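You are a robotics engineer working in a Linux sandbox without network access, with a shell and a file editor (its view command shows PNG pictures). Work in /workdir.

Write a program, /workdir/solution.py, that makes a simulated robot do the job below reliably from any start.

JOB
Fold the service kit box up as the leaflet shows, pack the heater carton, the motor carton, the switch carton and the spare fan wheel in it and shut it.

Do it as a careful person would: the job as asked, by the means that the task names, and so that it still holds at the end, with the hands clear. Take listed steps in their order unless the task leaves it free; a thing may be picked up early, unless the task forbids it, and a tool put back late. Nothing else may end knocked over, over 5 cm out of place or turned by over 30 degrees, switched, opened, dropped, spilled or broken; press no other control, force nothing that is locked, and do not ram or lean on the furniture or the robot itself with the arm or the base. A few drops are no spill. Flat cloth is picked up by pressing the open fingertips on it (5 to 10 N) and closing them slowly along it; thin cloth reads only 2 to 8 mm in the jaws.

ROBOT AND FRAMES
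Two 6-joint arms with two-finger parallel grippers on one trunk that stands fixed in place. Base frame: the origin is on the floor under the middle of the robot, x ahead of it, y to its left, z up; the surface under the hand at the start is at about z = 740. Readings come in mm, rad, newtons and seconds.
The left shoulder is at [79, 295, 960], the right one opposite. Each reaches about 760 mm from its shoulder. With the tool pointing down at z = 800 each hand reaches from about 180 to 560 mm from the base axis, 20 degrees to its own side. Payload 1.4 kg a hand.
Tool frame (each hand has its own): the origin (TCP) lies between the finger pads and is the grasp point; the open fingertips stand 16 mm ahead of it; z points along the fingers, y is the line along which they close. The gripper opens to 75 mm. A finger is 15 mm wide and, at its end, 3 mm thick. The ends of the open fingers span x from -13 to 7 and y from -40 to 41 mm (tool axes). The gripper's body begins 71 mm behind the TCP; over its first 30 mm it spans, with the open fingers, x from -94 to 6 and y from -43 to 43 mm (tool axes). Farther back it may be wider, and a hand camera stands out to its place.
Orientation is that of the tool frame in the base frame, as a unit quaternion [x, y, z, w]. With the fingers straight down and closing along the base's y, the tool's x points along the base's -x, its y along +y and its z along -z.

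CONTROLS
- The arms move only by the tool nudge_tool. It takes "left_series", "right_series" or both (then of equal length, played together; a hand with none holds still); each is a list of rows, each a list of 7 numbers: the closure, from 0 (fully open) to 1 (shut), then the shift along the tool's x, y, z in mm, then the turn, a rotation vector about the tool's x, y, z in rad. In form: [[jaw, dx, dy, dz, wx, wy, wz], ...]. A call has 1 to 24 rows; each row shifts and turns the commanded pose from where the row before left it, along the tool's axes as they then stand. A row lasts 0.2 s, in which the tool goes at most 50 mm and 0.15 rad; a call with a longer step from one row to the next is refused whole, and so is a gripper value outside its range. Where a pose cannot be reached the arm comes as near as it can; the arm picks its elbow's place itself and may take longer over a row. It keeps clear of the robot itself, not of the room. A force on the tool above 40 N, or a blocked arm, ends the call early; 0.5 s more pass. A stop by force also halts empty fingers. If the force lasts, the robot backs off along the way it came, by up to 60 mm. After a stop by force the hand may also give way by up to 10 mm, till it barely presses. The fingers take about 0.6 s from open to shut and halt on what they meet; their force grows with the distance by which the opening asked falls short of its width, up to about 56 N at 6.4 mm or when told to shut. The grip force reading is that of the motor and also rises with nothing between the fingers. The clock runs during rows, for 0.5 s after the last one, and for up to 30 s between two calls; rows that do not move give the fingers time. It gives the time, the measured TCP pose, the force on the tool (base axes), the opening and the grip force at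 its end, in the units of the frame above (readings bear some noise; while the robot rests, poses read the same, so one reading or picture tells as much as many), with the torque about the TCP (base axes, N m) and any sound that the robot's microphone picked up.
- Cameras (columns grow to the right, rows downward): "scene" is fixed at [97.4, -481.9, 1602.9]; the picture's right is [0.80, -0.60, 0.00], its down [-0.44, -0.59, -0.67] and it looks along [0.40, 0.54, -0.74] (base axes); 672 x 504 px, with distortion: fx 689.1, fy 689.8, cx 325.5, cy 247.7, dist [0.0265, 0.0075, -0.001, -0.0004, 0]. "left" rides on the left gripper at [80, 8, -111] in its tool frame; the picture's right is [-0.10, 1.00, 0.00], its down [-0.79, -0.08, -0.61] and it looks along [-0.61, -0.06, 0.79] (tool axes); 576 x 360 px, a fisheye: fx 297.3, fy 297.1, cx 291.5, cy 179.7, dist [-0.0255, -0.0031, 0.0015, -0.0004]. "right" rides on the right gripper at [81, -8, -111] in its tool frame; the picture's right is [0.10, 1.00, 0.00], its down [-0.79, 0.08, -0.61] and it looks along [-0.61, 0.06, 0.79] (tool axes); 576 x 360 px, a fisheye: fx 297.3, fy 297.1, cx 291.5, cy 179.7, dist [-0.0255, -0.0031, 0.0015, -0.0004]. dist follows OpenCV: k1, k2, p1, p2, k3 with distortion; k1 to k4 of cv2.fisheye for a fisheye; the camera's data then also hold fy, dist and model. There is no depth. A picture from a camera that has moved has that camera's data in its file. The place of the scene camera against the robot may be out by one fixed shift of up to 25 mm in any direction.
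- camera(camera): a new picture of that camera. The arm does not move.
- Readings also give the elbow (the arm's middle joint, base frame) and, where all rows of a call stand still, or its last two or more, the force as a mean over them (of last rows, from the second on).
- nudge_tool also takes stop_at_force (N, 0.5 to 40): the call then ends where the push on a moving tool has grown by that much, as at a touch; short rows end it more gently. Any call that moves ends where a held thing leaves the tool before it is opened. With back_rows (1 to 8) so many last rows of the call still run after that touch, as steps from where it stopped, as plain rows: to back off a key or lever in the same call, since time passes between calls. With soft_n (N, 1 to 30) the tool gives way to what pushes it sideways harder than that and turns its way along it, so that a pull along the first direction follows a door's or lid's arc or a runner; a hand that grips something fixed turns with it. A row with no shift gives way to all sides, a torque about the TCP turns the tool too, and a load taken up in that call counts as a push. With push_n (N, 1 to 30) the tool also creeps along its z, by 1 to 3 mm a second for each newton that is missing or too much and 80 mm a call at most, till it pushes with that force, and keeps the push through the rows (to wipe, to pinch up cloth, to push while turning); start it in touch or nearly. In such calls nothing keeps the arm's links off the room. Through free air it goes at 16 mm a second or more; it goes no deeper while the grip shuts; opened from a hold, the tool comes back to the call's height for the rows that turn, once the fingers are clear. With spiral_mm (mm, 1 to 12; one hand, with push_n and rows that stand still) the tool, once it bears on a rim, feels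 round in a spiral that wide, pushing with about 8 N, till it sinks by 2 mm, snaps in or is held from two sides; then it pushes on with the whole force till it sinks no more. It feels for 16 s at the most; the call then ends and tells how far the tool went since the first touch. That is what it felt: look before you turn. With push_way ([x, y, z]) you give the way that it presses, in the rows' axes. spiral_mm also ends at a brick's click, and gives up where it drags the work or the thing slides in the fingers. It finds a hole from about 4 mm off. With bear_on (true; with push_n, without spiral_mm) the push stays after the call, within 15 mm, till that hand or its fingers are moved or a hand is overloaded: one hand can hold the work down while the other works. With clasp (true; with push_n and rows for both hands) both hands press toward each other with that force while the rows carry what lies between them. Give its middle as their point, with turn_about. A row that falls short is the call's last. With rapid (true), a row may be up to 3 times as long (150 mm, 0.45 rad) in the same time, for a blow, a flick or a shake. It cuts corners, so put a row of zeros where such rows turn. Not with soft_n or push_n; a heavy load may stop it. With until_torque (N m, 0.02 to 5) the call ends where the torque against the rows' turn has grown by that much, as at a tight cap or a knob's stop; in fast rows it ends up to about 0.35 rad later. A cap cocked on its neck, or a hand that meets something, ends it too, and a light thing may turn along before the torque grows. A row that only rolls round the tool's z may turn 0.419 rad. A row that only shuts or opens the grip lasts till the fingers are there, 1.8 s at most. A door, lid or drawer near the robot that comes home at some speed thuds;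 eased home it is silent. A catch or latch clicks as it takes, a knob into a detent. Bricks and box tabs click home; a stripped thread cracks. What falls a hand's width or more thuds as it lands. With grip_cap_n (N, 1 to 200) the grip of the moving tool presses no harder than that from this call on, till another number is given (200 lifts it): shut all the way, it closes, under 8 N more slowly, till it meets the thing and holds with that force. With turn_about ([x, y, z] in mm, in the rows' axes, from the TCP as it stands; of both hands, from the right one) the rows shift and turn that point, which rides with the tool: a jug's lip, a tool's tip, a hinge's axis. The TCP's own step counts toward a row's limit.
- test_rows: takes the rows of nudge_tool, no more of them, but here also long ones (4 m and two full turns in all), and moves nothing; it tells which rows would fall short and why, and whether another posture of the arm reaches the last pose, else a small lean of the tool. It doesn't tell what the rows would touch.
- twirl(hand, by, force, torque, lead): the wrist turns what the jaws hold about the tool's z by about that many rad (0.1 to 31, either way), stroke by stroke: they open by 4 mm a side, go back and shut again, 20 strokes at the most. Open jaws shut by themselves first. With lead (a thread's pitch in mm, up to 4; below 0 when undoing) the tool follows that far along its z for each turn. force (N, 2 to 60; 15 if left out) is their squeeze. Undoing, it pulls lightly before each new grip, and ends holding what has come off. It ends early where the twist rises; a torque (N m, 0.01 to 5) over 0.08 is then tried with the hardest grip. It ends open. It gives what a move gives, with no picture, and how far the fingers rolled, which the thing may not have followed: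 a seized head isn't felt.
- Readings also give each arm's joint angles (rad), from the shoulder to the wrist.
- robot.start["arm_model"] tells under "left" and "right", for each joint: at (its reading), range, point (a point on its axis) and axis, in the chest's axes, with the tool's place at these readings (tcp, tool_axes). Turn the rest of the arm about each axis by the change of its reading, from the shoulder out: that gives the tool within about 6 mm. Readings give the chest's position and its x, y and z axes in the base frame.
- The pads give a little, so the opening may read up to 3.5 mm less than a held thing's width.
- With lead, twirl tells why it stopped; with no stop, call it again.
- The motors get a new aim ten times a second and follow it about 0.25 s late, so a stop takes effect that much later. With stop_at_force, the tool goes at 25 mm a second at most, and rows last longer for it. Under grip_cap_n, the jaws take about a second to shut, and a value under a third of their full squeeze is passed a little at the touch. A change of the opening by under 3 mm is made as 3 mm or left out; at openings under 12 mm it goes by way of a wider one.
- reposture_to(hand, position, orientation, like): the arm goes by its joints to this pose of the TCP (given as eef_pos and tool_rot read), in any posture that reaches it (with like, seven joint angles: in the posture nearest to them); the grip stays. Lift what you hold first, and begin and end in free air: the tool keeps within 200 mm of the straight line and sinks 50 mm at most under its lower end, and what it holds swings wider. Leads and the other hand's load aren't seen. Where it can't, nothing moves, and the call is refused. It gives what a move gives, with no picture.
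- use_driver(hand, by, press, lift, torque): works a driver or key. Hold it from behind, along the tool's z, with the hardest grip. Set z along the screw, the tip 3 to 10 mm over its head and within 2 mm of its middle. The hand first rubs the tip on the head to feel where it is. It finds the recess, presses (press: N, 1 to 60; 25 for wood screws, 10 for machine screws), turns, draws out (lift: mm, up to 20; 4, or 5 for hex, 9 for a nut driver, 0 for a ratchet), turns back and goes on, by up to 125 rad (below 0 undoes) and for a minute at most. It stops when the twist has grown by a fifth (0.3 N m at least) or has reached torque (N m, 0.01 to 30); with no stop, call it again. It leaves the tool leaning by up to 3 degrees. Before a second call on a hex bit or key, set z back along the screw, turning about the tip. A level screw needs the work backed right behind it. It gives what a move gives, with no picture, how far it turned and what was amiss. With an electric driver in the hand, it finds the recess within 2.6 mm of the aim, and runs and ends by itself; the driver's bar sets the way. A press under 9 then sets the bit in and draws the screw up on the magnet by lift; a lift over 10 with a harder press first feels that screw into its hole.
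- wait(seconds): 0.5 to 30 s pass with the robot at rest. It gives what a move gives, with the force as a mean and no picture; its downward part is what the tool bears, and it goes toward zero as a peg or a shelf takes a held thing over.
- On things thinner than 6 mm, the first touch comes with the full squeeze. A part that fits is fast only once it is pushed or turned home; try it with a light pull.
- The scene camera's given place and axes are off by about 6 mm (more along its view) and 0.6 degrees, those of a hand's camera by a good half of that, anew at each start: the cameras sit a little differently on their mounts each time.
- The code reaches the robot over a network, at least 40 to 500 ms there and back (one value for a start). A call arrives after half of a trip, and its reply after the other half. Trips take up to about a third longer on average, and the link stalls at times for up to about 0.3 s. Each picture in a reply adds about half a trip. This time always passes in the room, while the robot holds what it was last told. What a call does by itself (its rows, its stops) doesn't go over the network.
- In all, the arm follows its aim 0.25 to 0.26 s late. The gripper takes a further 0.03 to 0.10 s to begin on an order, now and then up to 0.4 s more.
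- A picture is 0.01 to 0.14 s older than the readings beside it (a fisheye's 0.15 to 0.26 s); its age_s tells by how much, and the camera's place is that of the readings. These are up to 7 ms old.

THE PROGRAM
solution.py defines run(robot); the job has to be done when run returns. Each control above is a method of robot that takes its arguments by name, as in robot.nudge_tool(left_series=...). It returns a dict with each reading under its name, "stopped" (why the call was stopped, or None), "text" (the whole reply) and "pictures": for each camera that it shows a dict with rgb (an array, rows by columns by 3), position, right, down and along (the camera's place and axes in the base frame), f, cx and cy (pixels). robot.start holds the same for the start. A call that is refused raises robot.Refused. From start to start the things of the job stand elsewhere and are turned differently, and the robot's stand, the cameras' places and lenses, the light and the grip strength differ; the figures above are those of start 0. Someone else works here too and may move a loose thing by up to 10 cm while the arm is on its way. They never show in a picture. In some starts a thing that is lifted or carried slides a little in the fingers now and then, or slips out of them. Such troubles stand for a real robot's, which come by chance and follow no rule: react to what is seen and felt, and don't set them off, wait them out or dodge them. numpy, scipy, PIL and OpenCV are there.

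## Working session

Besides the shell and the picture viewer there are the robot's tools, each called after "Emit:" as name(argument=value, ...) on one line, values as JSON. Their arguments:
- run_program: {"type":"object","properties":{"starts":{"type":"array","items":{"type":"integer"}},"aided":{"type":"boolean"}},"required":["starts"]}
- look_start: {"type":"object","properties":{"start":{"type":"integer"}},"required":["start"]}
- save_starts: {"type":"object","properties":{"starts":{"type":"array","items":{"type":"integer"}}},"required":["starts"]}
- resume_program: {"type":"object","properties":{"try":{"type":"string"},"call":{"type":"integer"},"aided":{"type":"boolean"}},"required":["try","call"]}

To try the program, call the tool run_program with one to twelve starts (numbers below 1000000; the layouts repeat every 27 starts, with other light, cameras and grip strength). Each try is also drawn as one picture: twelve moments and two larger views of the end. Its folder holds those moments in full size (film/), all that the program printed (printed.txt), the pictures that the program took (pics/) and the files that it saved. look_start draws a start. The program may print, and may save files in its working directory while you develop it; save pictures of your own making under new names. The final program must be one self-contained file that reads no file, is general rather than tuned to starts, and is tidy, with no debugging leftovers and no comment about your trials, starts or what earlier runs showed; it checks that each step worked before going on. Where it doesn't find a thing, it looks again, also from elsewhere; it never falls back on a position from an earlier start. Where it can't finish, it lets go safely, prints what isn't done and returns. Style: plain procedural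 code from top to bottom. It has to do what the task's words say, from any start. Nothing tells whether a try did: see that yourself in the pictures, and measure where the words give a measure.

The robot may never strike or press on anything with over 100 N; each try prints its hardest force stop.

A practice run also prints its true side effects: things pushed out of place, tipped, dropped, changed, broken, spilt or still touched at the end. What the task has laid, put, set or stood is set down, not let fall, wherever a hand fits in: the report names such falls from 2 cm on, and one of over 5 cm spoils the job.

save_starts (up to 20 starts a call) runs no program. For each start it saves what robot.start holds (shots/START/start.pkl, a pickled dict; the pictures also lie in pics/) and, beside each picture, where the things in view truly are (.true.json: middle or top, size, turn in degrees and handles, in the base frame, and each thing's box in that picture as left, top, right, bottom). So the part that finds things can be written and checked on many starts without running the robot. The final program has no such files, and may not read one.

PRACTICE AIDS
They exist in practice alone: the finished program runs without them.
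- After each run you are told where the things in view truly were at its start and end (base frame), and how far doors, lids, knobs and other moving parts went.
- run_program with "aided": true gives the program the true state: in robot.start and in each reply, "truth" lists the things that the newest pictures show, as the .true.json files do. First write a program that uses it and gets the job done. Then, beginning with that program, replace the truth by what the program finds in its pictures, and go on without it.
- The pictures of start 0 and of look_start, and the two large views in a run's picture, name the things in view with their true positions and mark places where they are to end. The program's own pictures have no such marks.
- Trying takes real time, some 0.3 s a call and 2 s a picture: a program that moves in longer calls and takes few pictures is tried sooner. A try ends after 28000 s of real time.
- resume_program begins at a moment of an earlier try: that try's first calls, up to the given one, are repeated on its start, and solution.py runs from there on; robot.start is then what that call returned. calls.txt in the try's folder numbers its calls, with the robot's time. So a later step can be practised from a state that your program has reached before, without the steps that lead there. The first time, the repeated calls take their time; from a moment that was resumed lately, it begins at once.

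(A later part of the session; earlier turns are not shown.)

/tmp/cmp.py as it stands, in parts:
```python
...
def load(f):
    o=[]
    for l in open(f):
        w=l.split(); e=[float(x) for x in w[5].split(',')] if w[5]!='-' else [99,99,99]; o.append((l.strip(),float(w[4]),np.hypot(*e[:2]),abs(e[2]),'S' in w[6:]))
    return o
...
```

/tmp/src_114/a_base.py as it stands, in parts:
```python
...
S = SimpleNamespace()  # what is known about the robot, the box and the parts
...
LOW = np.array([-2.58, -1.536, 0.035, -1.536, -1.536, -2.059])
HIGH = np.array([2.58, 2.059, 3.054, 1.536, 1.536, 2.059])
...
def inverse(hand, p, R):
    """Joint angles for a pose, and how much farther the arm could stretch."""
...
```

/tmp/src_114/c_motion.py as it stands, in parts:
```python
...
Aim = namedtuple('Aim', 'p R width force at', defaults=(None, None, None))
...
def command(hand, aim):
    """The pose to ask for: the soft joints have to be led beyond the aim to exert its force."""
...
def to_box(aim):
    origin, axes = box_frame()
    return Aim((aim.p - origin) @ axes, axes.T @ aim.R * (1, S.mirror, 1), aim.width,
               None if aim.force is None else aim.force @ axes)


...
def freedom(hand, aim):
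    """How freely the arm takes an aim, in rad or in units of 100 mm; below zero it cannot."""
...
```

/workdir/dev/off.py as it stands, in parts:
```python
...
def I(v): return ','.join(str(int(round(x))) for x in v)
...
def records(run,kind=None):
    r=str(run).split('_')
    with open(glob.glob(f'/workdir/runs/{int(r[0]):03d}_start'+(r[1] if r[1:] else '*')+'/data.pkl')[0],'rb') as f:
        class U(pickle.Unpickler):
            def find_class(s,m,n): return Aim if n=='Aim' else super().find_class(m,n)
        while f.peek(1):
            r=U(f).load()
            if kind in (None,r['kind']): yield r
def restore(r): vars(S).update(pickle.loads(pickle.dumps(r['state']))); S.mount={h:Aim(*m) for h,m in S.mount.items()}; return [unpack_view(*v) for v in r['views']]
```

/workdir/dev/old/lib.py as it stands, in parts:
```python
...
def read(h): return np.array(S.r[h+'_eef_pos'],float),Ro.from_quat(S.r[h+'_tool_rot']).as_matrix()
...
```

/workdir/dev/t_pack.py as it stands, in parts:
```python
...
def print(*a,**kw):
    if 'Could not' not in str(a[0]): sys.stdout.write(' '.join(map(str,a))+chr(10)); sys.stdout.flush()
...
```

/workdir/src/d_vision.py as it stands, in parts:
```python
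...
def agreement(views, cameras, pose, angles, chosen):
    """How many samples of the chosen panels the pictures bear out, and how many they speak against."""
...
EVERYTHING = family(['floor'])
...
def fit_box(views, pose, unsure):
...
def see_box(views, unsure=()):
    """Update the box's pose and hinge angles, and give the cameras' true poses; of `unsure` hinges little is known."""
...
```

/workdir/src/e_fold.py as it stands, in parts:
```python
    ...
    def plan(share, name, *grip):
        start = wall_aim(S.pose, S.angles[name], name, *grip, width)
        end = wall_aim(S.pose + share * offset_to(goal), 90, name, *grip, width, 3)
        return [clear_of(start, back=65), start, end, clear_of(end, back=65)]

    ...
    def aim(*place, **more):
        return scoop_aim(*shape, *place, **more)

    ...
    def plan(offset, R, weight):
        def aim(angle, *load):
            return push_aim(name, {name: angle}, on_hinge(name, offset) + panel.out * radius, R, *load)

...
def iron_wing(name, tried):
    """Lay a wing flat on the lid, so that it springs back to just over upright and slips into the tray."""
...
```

View /workdir/v/s.png

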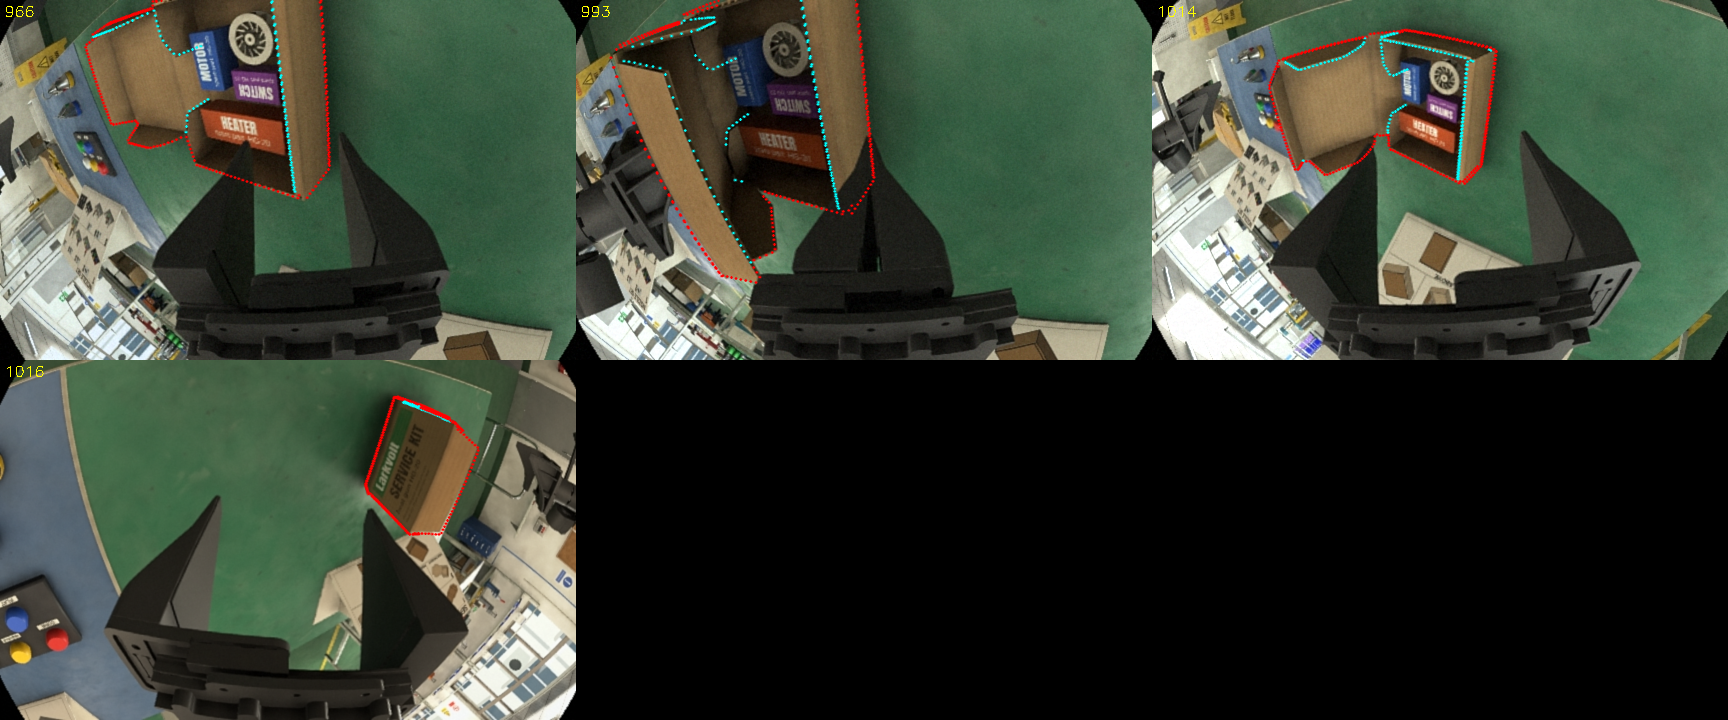

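```bash
cd /workdir && cat dev/off.py; sed -n '60,185p' src/a_base.py; grep -n '^76[5-9]\|^770' runs/116_start11/calls.txt | cut -c1-300
```

```text
import pickle,glob,sys,json,time
exec(''.join(open(f).read() for f in sorted(glob.glob('/workdir/src/[a-g]_*.py'))))
S.errors={h:np.zeros(9) for h in HANDS}; S.angles=dict.fromkeys(PANELS,0.); S.parts={}; S.sizes={n:p.size for n,p in PARTS.items()}; S.mirror=1; S.carried=None; S.latched=False; S.place=None; S.sightings=[]; S.lid_hand='right'; S.aim={h:home(h) for h in HANDS}; S.jaws=dict.fromkeys(HANDS,0.)
def I(v): return ','.join(str(int(round(x))) for x in v)
def things(k):
    T={}
    for c in ('scene','left','right'):
        t=json.load(open(f'/workdir/shots/{k}/pics/000_{c}.true.json')); T.update({x['name']:x for x in (t.get('things',t) if isinstance(t,dict) else t)})
    return T
def layout(k):
    T=things(k); b=T['service kit box']; S.pose=np.array([*b['centre'][:2],wrap(b['yaw']+90)]); S.mirror=-1 if sin(S.pose[2])>0 else 1; S.lid_hand='right' if S.mirror>0 else 'left'
    S.parts={n:np.array([*T[n]['centre'][:2],TABLE,T[n]['yaw']]) for n in PARTS}; S.angles=dict.fromkeys(PANELS,0.)
def unpack_view(hand,q,n,lens,png):
    v=as_view(hand,q,dict(zip(('f','fy','cx','cy','dist'),lens),rgb=cv2.imdecode(png,1))); v.n=n; return v
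def records(run,kind=None):
    r=str(run).split('_')
    with open(glob.glob(f'/workdir/runs/{int(r[0]):03d}_start'+(r[1] if r[1:] else '*')+'/data.pkl')[0],'rb') as f:
        class U(pickle.Unpickler):
            def find_class(s,m,n): return Aim if n=='Aim' else super().find_class(m,n)
        while f.peek(1):
            r=U(f).load()
            if kind in (None,r['kind']): yield r
def restore(r): vars(S).update(pickle.loads(pickle.dumps(r['state']))); S.mount={h:Aim(*m) for h,m in S.mount.items()}; return [unpack_view(*v) for v in r['views']]


def sin(degrees):
    return np.sin(np.radians(degrees))


def cos(degrees):
    return np.cos(np.radians(degrees))


def wrap(degrees, period=360):
    return (degrees + period / 2) % period - period / 2


def outside(points, outline):
    """Distance of plane points from a convex, counter-clockwise outline; 0 within it."""
    edges = np.roll(outline, -1, 0) - outline
    offsets = points[:, None] - outline
    along = np.clip((offsets * edges).sum(2) / (edges * edges).sum(1), 0, 1)
    beyond = (offsets[..., 0] * edges[:, 1] > offsets[..., 1] * edges[:, 0]).any(1)
    return beyond * np.linalg.norm(offsets - along[..., None] * edges, axis=2).min(1)


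# ---------------------------------------------------------------- the arms

LOW = np.array([-2.58, -1.536, 0.035, -1.536, -1.536, -2.059])
HIGH = np.array([2.58, 2.059, 3.054, 1.536, 1.536, 2.059])
STIFFNESS = np.array([80., 80, 80, 10, 10, 10])  # N m per rad
UPPER_ARM, FOREARM, WRIST, ELBOW_OFFSET = 264., 252.3, 74., 0.2402
TIP = 16.  # poses are those of the point between the fingertips, this far ahead of the TCP
WRIST_TO_TIP = np.array([44.4, 0, 182.2])


def shoulder(hand):
    return np.array([60., 300. * SIDE[hand], 960.])


def inverse(hand, p, R):
    """Joint angles for a pose, and how much farther the arm could stretch."""
    wrist = p - R @ WRIST_TO_TIP - shoulder(hand)
    yaw = np.arctan2(wrist[1], wrist[0])
    out = np.array([np.cos(yaw), np.sin(yaw), 0])
    across, z = cross(UP, out), R[:, 2]
    pitch = np.arctan2(z @ out, z[2]) % (2 * np.pi)
    link = np.sin(pitch) * out + np.cos(pitch) * UP
    x = cross(across, link)
    span = wrist - WRIST * link - 20 * out
    length = np.linalg.norm(span)
    bend = np.arccos(np.clip((length ** 2 - UPPER_ARM ** 2 - FOREARM ** 2) / (2 * UPPER_ARM * FOREARM), -1, 1))
    lift = np.arctan2(span @ out, span[2]) - np.arctan2(FOREARM * np.sin(bend), UPPER_ARM + FOREARM * np.cos(bend))
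    elbow = bend + ELBOW_OFFSET
    roll = np.arctan2(R[:, 0] @ cross(z, x), R[:, 0] @ x)
    q = np.array([-yaw, lift, elbow, pitch - lift - elbow, np.arcsin(np.clip(z @ across, -1, 1)), -roll])
    return q, UPPER_ARM + FOREARM - length


def forward(hand, q):
    """Pose of the fingertips, and the axis and place of each joint."""
    out = np.array([np.cos(q[0]), -np.sin(q[0]), 0])
    across = cross(UP, out)
    links = [np.sin(a) * out + np.cos(a) * UP for a in (q[1], q[1] + q[2] - ELBOW_OFFSET, q[1] + q[2] + q[3])]
    places = np.cumsum([shoulder(hand), 20 * out, UPPER_ARM * links[0], FOREARM * links[1], WRIST * links[2], 0 * UP], 0)
    swivel = cross(across, links[2])
    z = links[2] * np.cos(q[4]) + across * np.sin(q[4])
    x = swivel * np.cos(q[5]) - cross(z, swivel) * np.sin(q[5])
    R = np.array([x, cross(z, x), z]).T
    return places[5] + R @ WRIST_TO_TIP, R, np.array([-UP, across, across, across, -swivel, -z]), places


def sag(q):
    """How far the links give under the arm's own weight beyond what the motors read, joint by joint."""
    upper, fore, hand = np.sin([q[1], q[1] + q[2] - ELBOW_OFFSET, q[1] + q[2] + q[3]])
    return np.array([0, .018 * (upper + .6 * fore + .18 * hand) - .029, .01, .014 * hand, 0, 0])


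def finger_points(step):
    """Surface of one finger in tool axes, with its pad at y = 0 and its back toward +y."""
    depths = [0, 8, 16, 26, 36, 46, 56, 66, 80]
    points = []
    for depth in np.arange(0, 80.1, step):
        thickness = np.interp(depth, depths, [2.8, 4.2, 5.6, 7.5, 11.5, 16, 20, 24, 24])
        edge = -np.interp(depth, depths, [5, 13, 19, 25, 31, 38, 45, 54, 70])
        points += [(5, thickness, -depth), (edge / 2, thickness, -depth), (edge, .7 * thickness, -depth)]
    return np.array(points)


def hand_model():
    """Points on the hand; the fourth column is the share of the opening by which a point moves."""
    finger = finger_points(10)
    points = [(x, side * y * back, z, side / 2) for x, y, z in finger for side in (1, -1) for back in (0, 1)]
    points += [(x, y, z, 0) for x in np.linspace(-94, 6, 6) for y in np.linspace(-46, 46, 6) for z in (-87, -117)]
    points += [(36 * cos(a) - 44, 36 * sin(a), -z, 0) for z in (136, 161, 186, 211) for a in range(0, 360, 36)]
    points += [(x, 0, -141, 0) for x in (10, 30, 50)]
    points += [(x, y, z, 0) for x in (68, 88, 108) for y in (-26, 0, 26) for z in (-157, -137, -117)]
    return np.array(points)


HAND = hand_model()
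SHUT_FINGERS = np.vstack([finger_points(2)[:99] * [1, side, 1] for side in (1, -1)])
# Balls round the forearm (0), the two wrist links (1, 2) and the hand (3): link, centre, radius.
BALLS = np.array([
    (0, 0, 0, -200, 30), (0, 0, 0, -144, 30), (0, 0, 0, -80, 26), (1, 0, 0, -67, 49), (1, -75, -8, -16, 26),
    (1, -85, -13, 19, 13), (1, -85, 19, -15, 15), (1, -81, 13, 14, 17), (1, -50, 0, -2, 32), (2, -2, 0, 4, 36),
    (2, 0, 0, 60, 22), (3, -95, -52, -79, 12), (3, -95, 54, -82, 12), (3, -50, -50, -81, 9), (3, -50, 57, -71, 11),
    (3, -7, -64, -81, 7), (3, -3, 65, -81, 7), (3, -50, 0, -54, 12), (3, -8, 0, -26, 12), (3, 4, 0, -8, 15),
    (3, 93, 0, -143, 10), (3, 87, 0, -120, 7), (3, 35, 0, -133, 9)])


def hand_points(p, R, width):
    return p + (HAND[:, :3] + np.outer(HAND[:, 3], width * EY)) @ R.T


def arm_balls(hand, p, R):
    _, _, axes, places = forward(hand, inverse(hand, p, R)[0])
    across, swivel = axes[1], -axes[4]
    links = [frame(places[3] - places[2], cross(across, places[3] - places[2])),
             frame(places[4] - places[3], swivel), frame(R[:, 2], swivel), R]
    link = BALLS[:, 0]
    centres = np.array([places[3], places[4], places[4], p])[link]
    return np.c_[centres + np.einsum('kij,kj->ki', np.array(links)[link], BALLS[:, 1:4]), BALLS[:, 4]]


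def apart(balls, others):
    return (cdist(balls[:, :3], others[:, :3]) - balls[:, 3, None] - others[:, 3]).min()


765:765 1512.4 s nudge_tool
766:766 1514.0 s nudge_tool
767:767 1515.9 s nudge_tool
768:768 1517.6 s nudge_tool
769:769 1521.0 s nudge_tool
770:770 1523.6 s nudge_tool
```

```bash
cd /workdir && cat src/c_motion.py
```

```text
# ---------------------------------------------------------------- moving

# A pose of the fingertips with an opening (None keeps it) and a force that the hand is to exert at a point.
Aim = namedtuple('Aim', 'p R width force at', defaults=(None, None, None))
Option = namedtuple('Option', 'score hand aims shape')


def other(hand):
    return HANDS[hand == 'left']


def call(control, **arguments):
    try:
        reply = getattr(S.robot, control)(**arguments)
    except S.robot.Refused as refusal:
        raise Trouble(f'{control} was refused: {refusal}')
    if control not in ('camera', 'test_rows'):
        S.reply = reply
        S.clicked |= 'click' in reply['text']
    return reply


def reading(hand):
    R = Rotation.from_quat(S.reply[hand + '_tool_rot']).as_matrix()
    return S.reply[hand + '_eef_pos'] + TIP * R[:, 2], R


def opening(hand):
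    return S.reply[hand + '_opening']


def corrected(hand, q, errors=None):
    """Where the hand truly is at these joint readings, given the errors of the joints and of the shoulder's place."""
    errors = S.errors[hand] if errors is None else errors
    p, R = forward(hand, q + errors[:6] + sag(q))[:2]
    return Aim(p + errors[6:], R)


def actual(hand):
    return corrected(hand, inverse(hand, *reading(hand))[0])


def joints(hand, aim):
    q = inverse(hand, aim.p - S.errors[hand][6:], aim.R)[0] - S.errors[hand][:6]
    return q - sag(q)


def command(hand, aim):
    """The pose to ask for: the soft joints have to be led beyond the aim to exert its force."""
    q = joints(hand, aim)
    if aim.force is not None:
        axes, places = forward(hand, q + S.errors[hand][:6])[2:]
        lever = (aim.p if aim.at is None else aim.at) - S.errors[hand][6:] - places
        q = q + np.cross(axes, lever / 1000) @ aim.force / STIFFNESS
    return forward(hand, q)[:2]


def in_box(p, R, width=None, force=None, at=None, pose=None):
    origin, axes = box_frame(pose)
    return Aim(origin + axes @ p, axes @ R * (1, S.mirror, 1), width,
               None if force is None else axes @ force, None if at is None else origin + axes @ at)


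def to_box(aim):
    origin, axes = box_frame()
    return Aim((aim.p - origin) @ axes, axes.T @ aim.R * (1, S.mirror, 1), aim.width,
               None if aim.force is None else aim.force @ axes)


def clear_of(aim, up=0, back=0, width=None):
    """An aim without its force, raised and drawn back along the fingers."""
    return Aim(aim.p + UP * up - back * aim.R[:, 2], aim.R, aim.width if width is None else width)


def row(start, end, jaw):
    (p, R), (p_end, R_end) = start, end
    shift = p_end - TIP * R_end[:, 2] - p + TIP * R[:, 2]
    return [float(value) for value in (jaw, *(shift @ R), *turn_vector(R.T @ R_end))]


def move(paths, step=25, spin=.12, again=2, **options):
    """Lead the hands together through their aims, by at most `step` mm and `spin` rad a row."""
    poses = {hand: [S.sent[hand]] for hand in paths}
    jaws = {hand: [S.jaws[hand]] for hand in paths}
    heading_for = []
    for index in range(max(map(len, paths.values()))):
        legs, count = {}, 1
        for hand, aims in paths.items():
            S.aim[hand] = aim = aims[min(index, len(aims) - 1)]
            (p, R), (p_end, R_end), jaw = poses[hand][-1], command(hand, aim), jaws[hand][-1]
            jaw_end = jaw if aim.width is None else np.clip(1 - aim.width / 75, 0, 1)
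            legs[hand] = p, R, jaw, p_end - p, turn_vector(R.T @ R_end), jaw_end - jaw
            count = max(count, np.linalg.norm(p_end - p) / step, np.linalg.norm(legs[hand][4]) / spin)
        for share in np.linspace(0, 1, int(np.ceil(count)) + 1)[1:]:
            heading_for.append(index)
            for hand, (p, R, jaw, shift, twist, closing) in legs.items():
                poses[hand].append((p + shift * share, R @ rotation(twist * share)))
                jaws[hand].append(np.clip(jaw + closing * share, 0, 1))
    rows = {hand: list(map(row, poses[hand], poses[hand][1:], jaws[hand][1:])) for hand in paths}
    for first in range(0, len(heading_for), 24):
        reply = call('nudge_tool', **{hand + '_series': rows[hand][first:first + 24] for hand in paths}, **options)
        ended = re.search(r'(?:stopped in|as the arm can:) row (\d+)', reply['stopped'] or reply['text'])
        last = min(len(heading_for), first + (int(ended[1]) if ended else 24))
        for hand in paths:
            S.sent[hand], S.jaws[hand] = poses[hand][last], jaws[hand][last]
        rest = {hand: aims[min(heading_for[last - 1], len(aims) - 1):] for hand, aims in paths.items()}
        if reply['stopped']:
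            S.sent = {hand: reading(hand) for hand in HANDS}
            if again and not S.carried and 'left the tool' in reply['stopped']:
                return move({hand: rest.get(hand, []) + [S.aim[hand]] for hand in HANDS}, step, spin, again - 1, **options)
            S.aim = {hand: actual(hand)._replace(width=opening(hand)) for hand in HANDS}
            raise Trouble(reply['stopped'])
        if 'out of reach' in reply['text']:
            for hand in paths:
                if f'{hand} hand out of reach' in reply['text']:
                    S.sent[hand], S.aim[hand] = reading(hand), actual(hand)._replace(width=opening(hand))
                    rest[hand] = [eased(hand, aim, .16 - .05 * again) for aim in rest[hand]]
            if again:
                return move(rest, step, spin, again - 1, **options)
            raise Trouble('a pose was out of reach')


def go(hand, aims, **options):
    move({hand: aims}, **options)


def follow(hand, aims, lead=0, gain=.8, **options):
    """Go through the aims with a lead that makes up for the arm's lag; gives the lead for what follows."""
    go(hand, [aim._replace(p=aim.p + lead) for aim in aims], **options)
    lead = lead + gain * (aims[-1].p - actual(hand).p)
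    return lead * min(1, 35 / np.linalg.norm(lead))


def trace(hand, aims, lead=0, **options):
    for aim in aims:
        lead = follow(hand, [aim], lead, **options)
    return lead


def set_jaws(hand, width, rows=3, **options):
    go(hand, [S.aim[hand]._replace(width=width)] * rows, **options)


def freedom(hand, aim):
    """How freely the arm takes an aim, in rad or in units of 100 mm; below zero it cannot."""
    sent = command(hand, aim)
    margins = [(hand_points(aim.p, aim.R, aim.width or 0)[HAND[:, 2] < -61, 2].min() - TABLE) / 100,
               inverse(hand, aim.p - S.errors[hand][6:], aim.R)[1] / 100]
    if aim.force is not None:
        margins += [1.25 - np.linalg.norm(sent[0] - aim.p) / 100,
                    3 * (.36 - np.linalg.norm(turn_vector(sent[1] @ aim.R.T)))]
    for p, R in [sent] + [aim[:2]] * (aim.force is not None):
        q, stretch = inverse(hand, p, R)
        points = hand_points(p, R, 40)
        trunk = np.interp(points[:, 2], [850, 930], [178, 150]) - 25 * (HAND[:, 0] > 55)
        margins += [(q - LOW).min(), (HIGH - q).min(), stretch / 100, (points[:, 0] - trunk).min() / 150,
                    (forward(hand, q)[3][3:, 0].min() - 165) / 200]
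    return min(margins)


def eased(hand, aim, margin):
    """The aim, tilted about the fingertips as little as it takes to give the arm that much freedom."""
    tilted = (aim._replace(R=turn(sign * axis, angle) @ aim.R)
              for angle in range(0, 25, 3) for axis in np.eye(3) for sign in (1, -1))
    return max(tilted, key=lambda pose: min(margin, freedom(hand, pose)))


def ranked(candidates, ignore=(), depth=0, gap=None):
    """Options, best first, from (hand, aims, penalty, shape). The hand has to clear the parts, and with `gap`
    also the card from `depth` behind the fingertips on, but for what `ignore` names."""
    options = []
    for hand, aims, penalty, shape in candidates:
        least = .3
        for aim in aims:
            least = min(least, freedom(hand, aim)) if least > 0 else least
        if least > 0:
            options.append(Option(least - penalty, hand, aims, shape))

    def fits(option):
        points = np.array([hand_points(aim.p, aim.R, aim.width or 0) for aim in option.aims])
        return part_gap(points.reshape(-1, 3), ignore) > 3 and (
            gap is None or card_gap(points[:, HAND[:, 2] <= -depth].reshape(-1, 3), ignore) > gap)

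    return list(itertools.islice(filter(fits, sorted(options, key=lambda option: -option.score)), 250))


def passable(*options):
    """Ask the robot whether it can play these options one after the other."""
    rows, last = {hand: [] for hand in HANDS}, dict(S.sent)
    for _, hand, aims, _ in options:
        start, end = joints(hand, S.aim[hand]), joints(hand, aims[0])
        for aim in [corrected(hand, start + (end - start) * share) for share in (.33, .66)] + list(aims):
            rows[hand].append(row(last[hand], command(hand, aim), .5))
            rows[other(hand)].append([.5] + [0.] * 6)
            last[hand] = command(hand, aim)
    return 'fall short' not in call('test_rows', **{hand + '_series': rows[hand] for hand in HANDS})['text']


def choose(options, skip=0):
    """The best option that the robot can play; `skip` passes over those that have been tried."""
    playable = list(itertools.islice(filter(passable, options[:20]), skip + 1))
    if not playable:
        raise Trouble('no arm gets there')
    return playable[-1]


def arm_gap(hand, aim):
    return apart(arm_balls(hand, aim.p, aim.R), arm_balls(other(hand), *actual(other(hand))[:2]))


def room(hand, aim):
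    """Clearance of a hand, and of what it carries, from the card, the parts, the table and the other arm."""
    points = hand_points(aim.p, aim.R, aim.width)
    if S.carried and S.carried[0] == hand:
        points = np.vstack([points, aim.p + S.carried[1] @ aim.R.T])
    return min(card_gap(points), part_gap(points), points[:, 2].min() - TABLE, arm_gap(hand, aim) - 10,
               20 + 200 * freedom(hand, aim))


def travel(hand, aim, step=40):
    """Swing through free air to an aim, by a higher way if the direct one is not clear."""
    def raised(pose, height):
        return np.clip(joints(hand, clear_of(pose, height)), LOW + .1, HIGH - .1)

    start = S.aim[hand]
    width = 75 * (1 - S.jaws[hand]) if aim.width is None else aim.width
    routes = [[]] + [[raised(start, height), raised(aim, height)] for height in (40, 90, 150)]
    routes += [[raised(start, height), joints(hand, home(hand)), raised(aim, height)] for height in (60, 130)]
    wanted = min(22, room(hand, clear_of(start, width=width)), room(hand, clear_of(aim, width=width))) - 3
    paths = []
    for route in routes:
        route = [joints(hand, start)] + route + [joints(hand, aim)]
        path = [corrected(hand, q)._replace(width=width) for a, b in zip(route, route[1:])
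                for q in np.linspace(a, b, int(abs(b - a).max() / .1) + 2)[1:]]
        paths.append((min(room(hand, pose) for pose in path), path))
        if paths[-1][0] >= wanted:
            break
    go(hand, max(paths, key=lambda entry: entry[0])[1], step=step, spin=.145)


def home(hand):
    """Beside the box and well above it, with the camera on it."""
    return Aim(np.array([330., 280 * SIDE[hand], 945]), turn(EX, -35 * SIDE[hand]) @ frame(-UP, -EX), 75)


def settle(hand):
    """Name the commanded pose outright, as the relative steps add up small errors."""
    p, R = S.sent[hand]
    call('reposture_to', hand=hand, position=(p - TIP * R[:, 2]).tolist(),
         orientation=Rotation.from_matrix(R).as_quat().tolist())


def go_home(hand):
    if np.linalg.norm(S.aim[hand].p - home(hand).p) > 1:
        S.errors[hand] = S.usual_errors[hand]
        travel(hand, home(hand)._replace(width=None))
        set_jaws(hand, 75, grip_cap_n=200)
        settle(hand)


def pointing(hand, p, lean, side=0, roll=0):
    """Fingers down at p, leaning away from the shoulder and to the side, and rolled."""
    out = unit((p - shoulder(hand)) * (1, 1, 0))
    return frame(out * np.tan(np.radians(lean)) + cross(UP, out) * np.tan(np.radians(side)) - UP, turn(UP, roll) @ -out)
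```

```bash
cd /workdir && sed -n '/^def agreement/,/^def /p;/^def loose_hinges/,/^def /p;/^def family/,/^def /p' src/d_vision.py; cat > dev/t_shut.py <<'E'
exec(open('/workdir/dev/off.py').read())
for run in sys.argv[1:]:
    for r in records(run,'box'):
        if 'press_lid' in r['where'] or r['where'].count('<')==0 and r['where'].startswith('review'):
            views=restore(r); t=time.time()
            f=fit_box(views,S.pose,r['unsure'])
            per=[agreement([v],[c],f.pose,f.angles,EVERYTHING) for v,c in zip(views,f.cameras)]
            see_box(views,r['unsure'])
            print(run,r['n'],f'found {f.found:.0f} missed {f.missed:.0f}',np.round(per).tolist(),I(f.pose),'->',I(S.pose),I([S.angles[k] for k in('back','lid','flap')]),'true',I(r['tpose']),I([r['tangles'][k] for k in('back','lid','flap')]),f'{time.time()-t:.1f}s')
E
python3 dev/t_shut.py 116_11 116_4 116_5 116_10 114_3 114_4 114_6 114_9 115_4
```

```text
def family(names):
    """For each panel, whether it is one of these or hangs on one of them."""
    members = set(names)
    for name, panel in PANELS.items():
        members |= {name} if panel.parent in members else set()
    return np.isin(NAMES, list(members))


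def loose_hinges():
def loose_hinges():
    return [name for name in NAMES[1:] if not (S.latched and name in LOCKED)]


def placed(pose, angles):
def agreement(views, cameras, pose, angles, chosen):
    """How many samples of the chosen panels the pictures bear out, and how many they speak against."""
    places, found, missed = placed(pose, angles), 0, 0
    within = chosen[MODEL.fill_panel]
    for view, camera in zip(views, cameras):
        _, pixels, normals, backed = visible_rims(view, camera, places, chosen)
        strength, known = rim_strength(view, pixels, normals, backed, np.array([-1., 0, 1]))
        support, weight = np.clip(strength.max(1, initial=0), 0, 1), np.where(backed, .5, 1) * known[:, 1]
        fill = project(view, camera, carried_by(places, MODEL.fill_panel[within], MODEL.fill[within]))
        found += weight @ support
        missed += weight @ (1 - support) + 6 * sample(view.table, fill).sum()
    return found, missed


def refine(views, cameras, pose, angles, reaches, chosen, slack=1):
116_11 1016 found 94 missed 1054 [[56.0, 152.0], [38.0, 902.0]] 402,63,-96 -> 402,63,-96 89,97,85 true 408,125,-99 48,21,66 5.0s
116_11 1021 found 99 missed 1144 [[57.0, 161.0], [42.0, 983.0]] 402,66,-95 -> 402,66,-95 88,96,85 true 408,125,-99 48,21,66 4.8s
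116_4 1076 found 377 missed 326 [[247.0, 182.0], [130.0, 144.0]] 395,59,-96 -> 395,59,-96 88,89,85 true 395,61,-96 88,95,84 4.9s
116_4 1081 found 368 missed 342 [[241.0, 193.0], [127.0, 149.0]] 394,59,-96 -> 394,59,-96 88,89,85 true 395,61,-96 88,95,84 4.8s
116_5 1043 found 526 missed 285 [[246.0, 153.0], [280.0, 132.0]] 401,59,-94 -> 401,59,-94 88,89,85 true 400,59,-94 88,95,84 3.0s
116_5 1048 found 520 missed 290 [[250.0, 144.0], [270.0, 146.0]] 401,60,-94 -> 401,60,-94 89,89,85 true 400,59,-94 88,95,84 3.0s
116_10 1014 found 597 missed 279 [[372.0, 109.0], [225.0, 170.0]] 403,-60,95 -> 403,-60,95 87,90,85 true 404,-61,95 88,95,84 3.0s
116_10 1019 found 592 missed 284 [[381.0, 101.0], [211.0, 183.0]] 403,-60,95 -> 403,-60,95 87,90,85 true 404,-61,95 88,95,84 3.0s
114_3 974 found 561 missed 242 [[245.0, 131.0], [316.0, 112.0]] 402,57,-93 -> 402,57,-93 88,90,85 true 403,58,-94 88,95,84 3.0s
114_3 979 found 569 missed 229 [[241.0, 135.0], [327.0, 94.0]] 402,57,-93 -> 402,57,-93 88,90,85 true 403,58,-94 88,95,84 2.9s
114_4 1106 found 273 missed 301 [[214.0, 80.0], [59.0, 220.0]] 401,54,-94 -> 401,54,-94 47,49,56 true 401,57,-94 70,43,62 4.8s
114_4 1146 found 304 missed 301 [[221.0, 88.0], [83.0, 213.0]] 402,61,-94 -> 402,61,-94 53,44,53 true 401,63,-94 68,46,49 4.8s
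114_4 1187 found 301 missed 291 [[220.0, 89.0], [81.0, 201.0]] 402,67,-94 -> 402,67,-94 53,44,53 true 402,70,-95 68,46,48 4.9s
114_4 1228 found 294 missed 282 [[218.0, 98.0], [75.0, 185.0]] 403,74,-94 -> 403,74,-94 54,43,52 true 402,77,-95 68,46,44 4.8s
114_4 1271 found 293 missed 281 [[217.0, 101.0], [76.0, 180.0]] 404,81,-95 -> 404,81,-95 54,43,51 true 404,84,-95 68,46,44 4.8s
114_6 1080 found 562 missed 319 [[243.0, 175.0], [318.0, 144.0]] 401,55,-93 -> 401,55,-93 87,90,85 true 399,56,-93 88,95,84 3.0s
114_6 1085 found 553 missed 333 [[239.0, 179.0], [313.0, 154.0]] 401,55,-93 -> 401,55,-93 87,90,85 true 399,56,-93 88,95,84 3.0s
114_9 1044 found 589 missed 191 [[227.0, 123.0], [362.0, 67.0]] 400,68,-95 -> 400,68,-95 87,90,85 true 400,71,-95 88,95,84 3.1s
114_9 1049 found 585 missed 182 [[225.0, 119.0], [360.0, 63.0]] 401,69,-95 -> 401,69,-95 87,90,85 true 400,71,-95 88,95,84 3.0s
115_4 1172 found 279 missed 308 [[208.0, 93.0], [71.0, 215.0]] 402,61,-94 -> 402,61,-94 46,51,55 true 401,61,-95 51,45,62 4.8s
115_4 1238 found 297 missed 305 [[217.0, 100.0], [80.0, 206.0]] 403,65,-95 -> 403,65,-95 51,46,59 true 401,66,-95 51,45,62 4.8s
115_4 1303 found 297 missed 298 [[215.0, 99.0], [82.0, 199.0]] 402,67,-95 -> 402,67,-95 51,46,60 true 402,68,-95 51,45,62 4.6s
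115_4 1368 found 307 missed 265 [[233.0, 80.0], [74.0, 184.0]] 403,70,-95 -> 403,70,-95 50,47,59 true 403,72,-96 51,45,63 4.7s
115_4 1436 found 284 missed 295 [[222.0, 94.0], [62.0, 202.0]] 406,76,-97 -> 406,76,-97 52,45,60 true 405,77,-97 51,45,63 4.7s
```

```bash
cd /workdir && cat > /tmp/t1.py <<'E'
exec(open('/workdir/dev/off.py').read())
class U(pickle.Unpickler):
    def find_class(s,m,n): return Aim if n=='Aim' else super().find_class(m,n)
d=U(open('/workdir/runs/116_start11/state_c757.pkl','rb')).load()[0]; vars(S).update(d); S.aim={h:Aim(*a) for h,a in S.aim.items()}
def push(plan,shapes,*a,**k):
    way_in,arc,way_out=plan(0,0,-105,50)
    for a in way_in+arc+way_out:
        q=inverse('right',*command('right',a))[0]
        print(I(to_box(a).p),np.round(q,2),round(freedom('right',a),2), None if a.force is None else np.round(a.force,1), I(command('right',a)[0]-a.p))
iron_wing('far wing',0)
print(LOW,HIGH)
E
python3 /tmp/t1.py; grep -h "OPT push.*iron_wing" runs/11[346]_*/log.txt | cut -c1-100
```

```text
-127,196,72 [-0.41  0.88  1.16  0.93 -0.09  0.89] 0.54 None 1,1,3
-127,196,7 [-0.41  0.98  1.25  0.74 -0.09  0.89] 0.64 None 1,1,3
-115,196,9 [-0.42  0.94  1.33  0.71 -0.09  0.88] 0.73 None 1,1,3
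-115,196,6 [-0.42  0.94  1.33  0.7  -0.09  0.88] 0.7 None 1,1,3
-115,196,6 [-0.42  0.94  1.33  0.7  -0.09  0.88] 0.7 None 1,1,3
-106,196,15 [-0.45  0.82  1.57  0.52 -0.14  0.86] 0.74 [-1.5  0.   0.1] -9,-1,-1
-98,196,19 [-0.49  0.73  1.77  0.35 -0.19  0.84] 0.74 [-2.9  0.  -0.4] -19,-3,-9
-89,196,22 [-0.52  0.68  1.95  0.16 -0.24  0.82] 0.69 [-4.   0.1 -1.6] -29,-6,-18
-82,196,21 [-0.56  0.66  2.1  -0.03 -0.3   0.81] 0.62 [-4.7  0.1 -3.2] -38,-10,-28
-75,196,18 [-0.59  0.67  2.23 -0.25 -0.36  0.82] 0.49 [-4.5  0.1 -5. ] -41,-13,-36
-69,196,15 [-0.63  0.73  2.34 -0.42 -0.4   0.82] 0.29 [-4.7  0.1 -8.6] -58,-20,-54
-64,196,12 [-0.64  0.76  2.37 -0.37 -0.36  0.79] -0.05 [ -4.1   0.1 -14.8] -85,-31,-74
-59,196,7 [-0.64  0.77  2.37 -0.45 -0.37  0.8 ] 0.18 [ -0.5   0.  -14.6] -65,-22,-63
-68,196,14 [-0.63  0.71  2.32 -0.51 -0.44  0.84] 0.35 [-2.3  0.  -5. ] -30,-9,-31
-77,196,20 [-0.58  0.64  2.18 -0.28 -0.38  0.84] 0.53 [-1.4  0.  -1.4] -11,-2,-10
-90,196,23 [-0.52  0.65  1.96  0.04 -0.28  0.84] 0.69 [-0.4  0.  -0.2] -2,1,-1
-113,192,37 [-0.47  0.74  1.62  0.42 -0.19  0.86] 0.93 None 1,1,3
-113,192,97 [-0.47  0.64  1.54  0.61 -0.19  0.86] 0.93 None 1,1,3
[-2.58  -1.536  0.035 -1.536 -1.536 -2.059] [2.58  2.059 3.054 1.536 1.536 2.059]
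   OPT push:1383<iron_wing right 0.05 14 0 0 32 z-9,0,-100 x100,0,-9 48 hold 0,-35
   OPT push:1383<iron_wing right 0.25 14 0 -105 50 z-17,0,-98 x25,97,-4 68 hold 0,-35
   OPT push:1383<iron_wing left 0.08 14 0 0 24 z-9,0,-100 x100,0,-9 42 hold 0,-35
   OPT push:1383<iron_wing left 0.25 14 0 -105 50 z-17,0,-98 x25,97,-4 57 hold 0,-35
   OPT push:1383<iron_wing left 0.12 14 0 0 24 z-9,0,-100 x100,0,-9 47 hold 0,-35
   OPT push:1383<iron_wing left 0.04 14 -10 -105 50 z-17,17,-97 x28,95,12 13 hold 0,-35
   OPT push:1396<iron_wing right 0.08 14 0 0 32 z-9,0,-100 x100,0,-9 53 hold 0,-35
   OPT push:1396<iron_wing right 0.16 0 0 -105 50 z-19,0,-98 x25,97,-5 27 hold 0,-35
   OPT push:1396<iron_wing right 0.04 14 0 0 32 z-9,0,-100 x100,0,-9 46 hold 0,-35
   OPT push:1396<iron_wing right 0.25 14 0 -105 50 z-17,0,-98 x25,97,-4 51 hold 0,-35
   OPT push:1396<iron_wing right 0.07 14 0 0 32 z-9,0,-100 x100,0,-9 51 hold 0,-35
   OPT push:1396<iron_wing right 0.18 0 0 -105 50 z-17,0,-98 x25,97,-4 34 hold 0,-35
   OPT push:1396<iron_wing right 0.00 14 0 0 32 z-9,0,-100 x100,0,-9 38 hold 0,-35
   OPT push:1396<iron_wing right 0.21 0 0 -105 50 z-17,0,-98 x25,97,-4 30 hold -40,-35
   OPT push:1407<iron_wing left 0.02 14 0 0 32 z-9,0,-100 x100,0,-9 43 hold 0,-35
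   OPT push:1407<iron_wing left 0.25 14 0 -105 50 z-17,0,-98 x25,97,-4 67 hold 0,-35
   OPT push:1407<iron_wing right 0.03 14 0 0 32 z-9,0,-100 x100,0,-9 53 hold 0,-35
   OPT push:1407<iron_wing right 0.15 0 0 -105 50 z-18,0,-98 x25,97,-5 26 hold 0,-35
   OPT push:1407<iron_wing right 0.05 14 0 0 32 z-9,0,-100 x100,0,-9 47 hold 0,-35
   OPT push:1407<iron_wing right 0.25 14 0 -105 50 z-17,0,-98 x25,97,-4 54 hold -40,-35
   OPT push:1407<iron_wing right 0.05 14 0 0 32 z-9,0,-100 x100,0,-9 53 hold 0,-35
   OPT push:1407<iron_wing right 0.18 14 -10 -105 50 z-17,17,-97 x28,95,12 22 hold -40,-35
```

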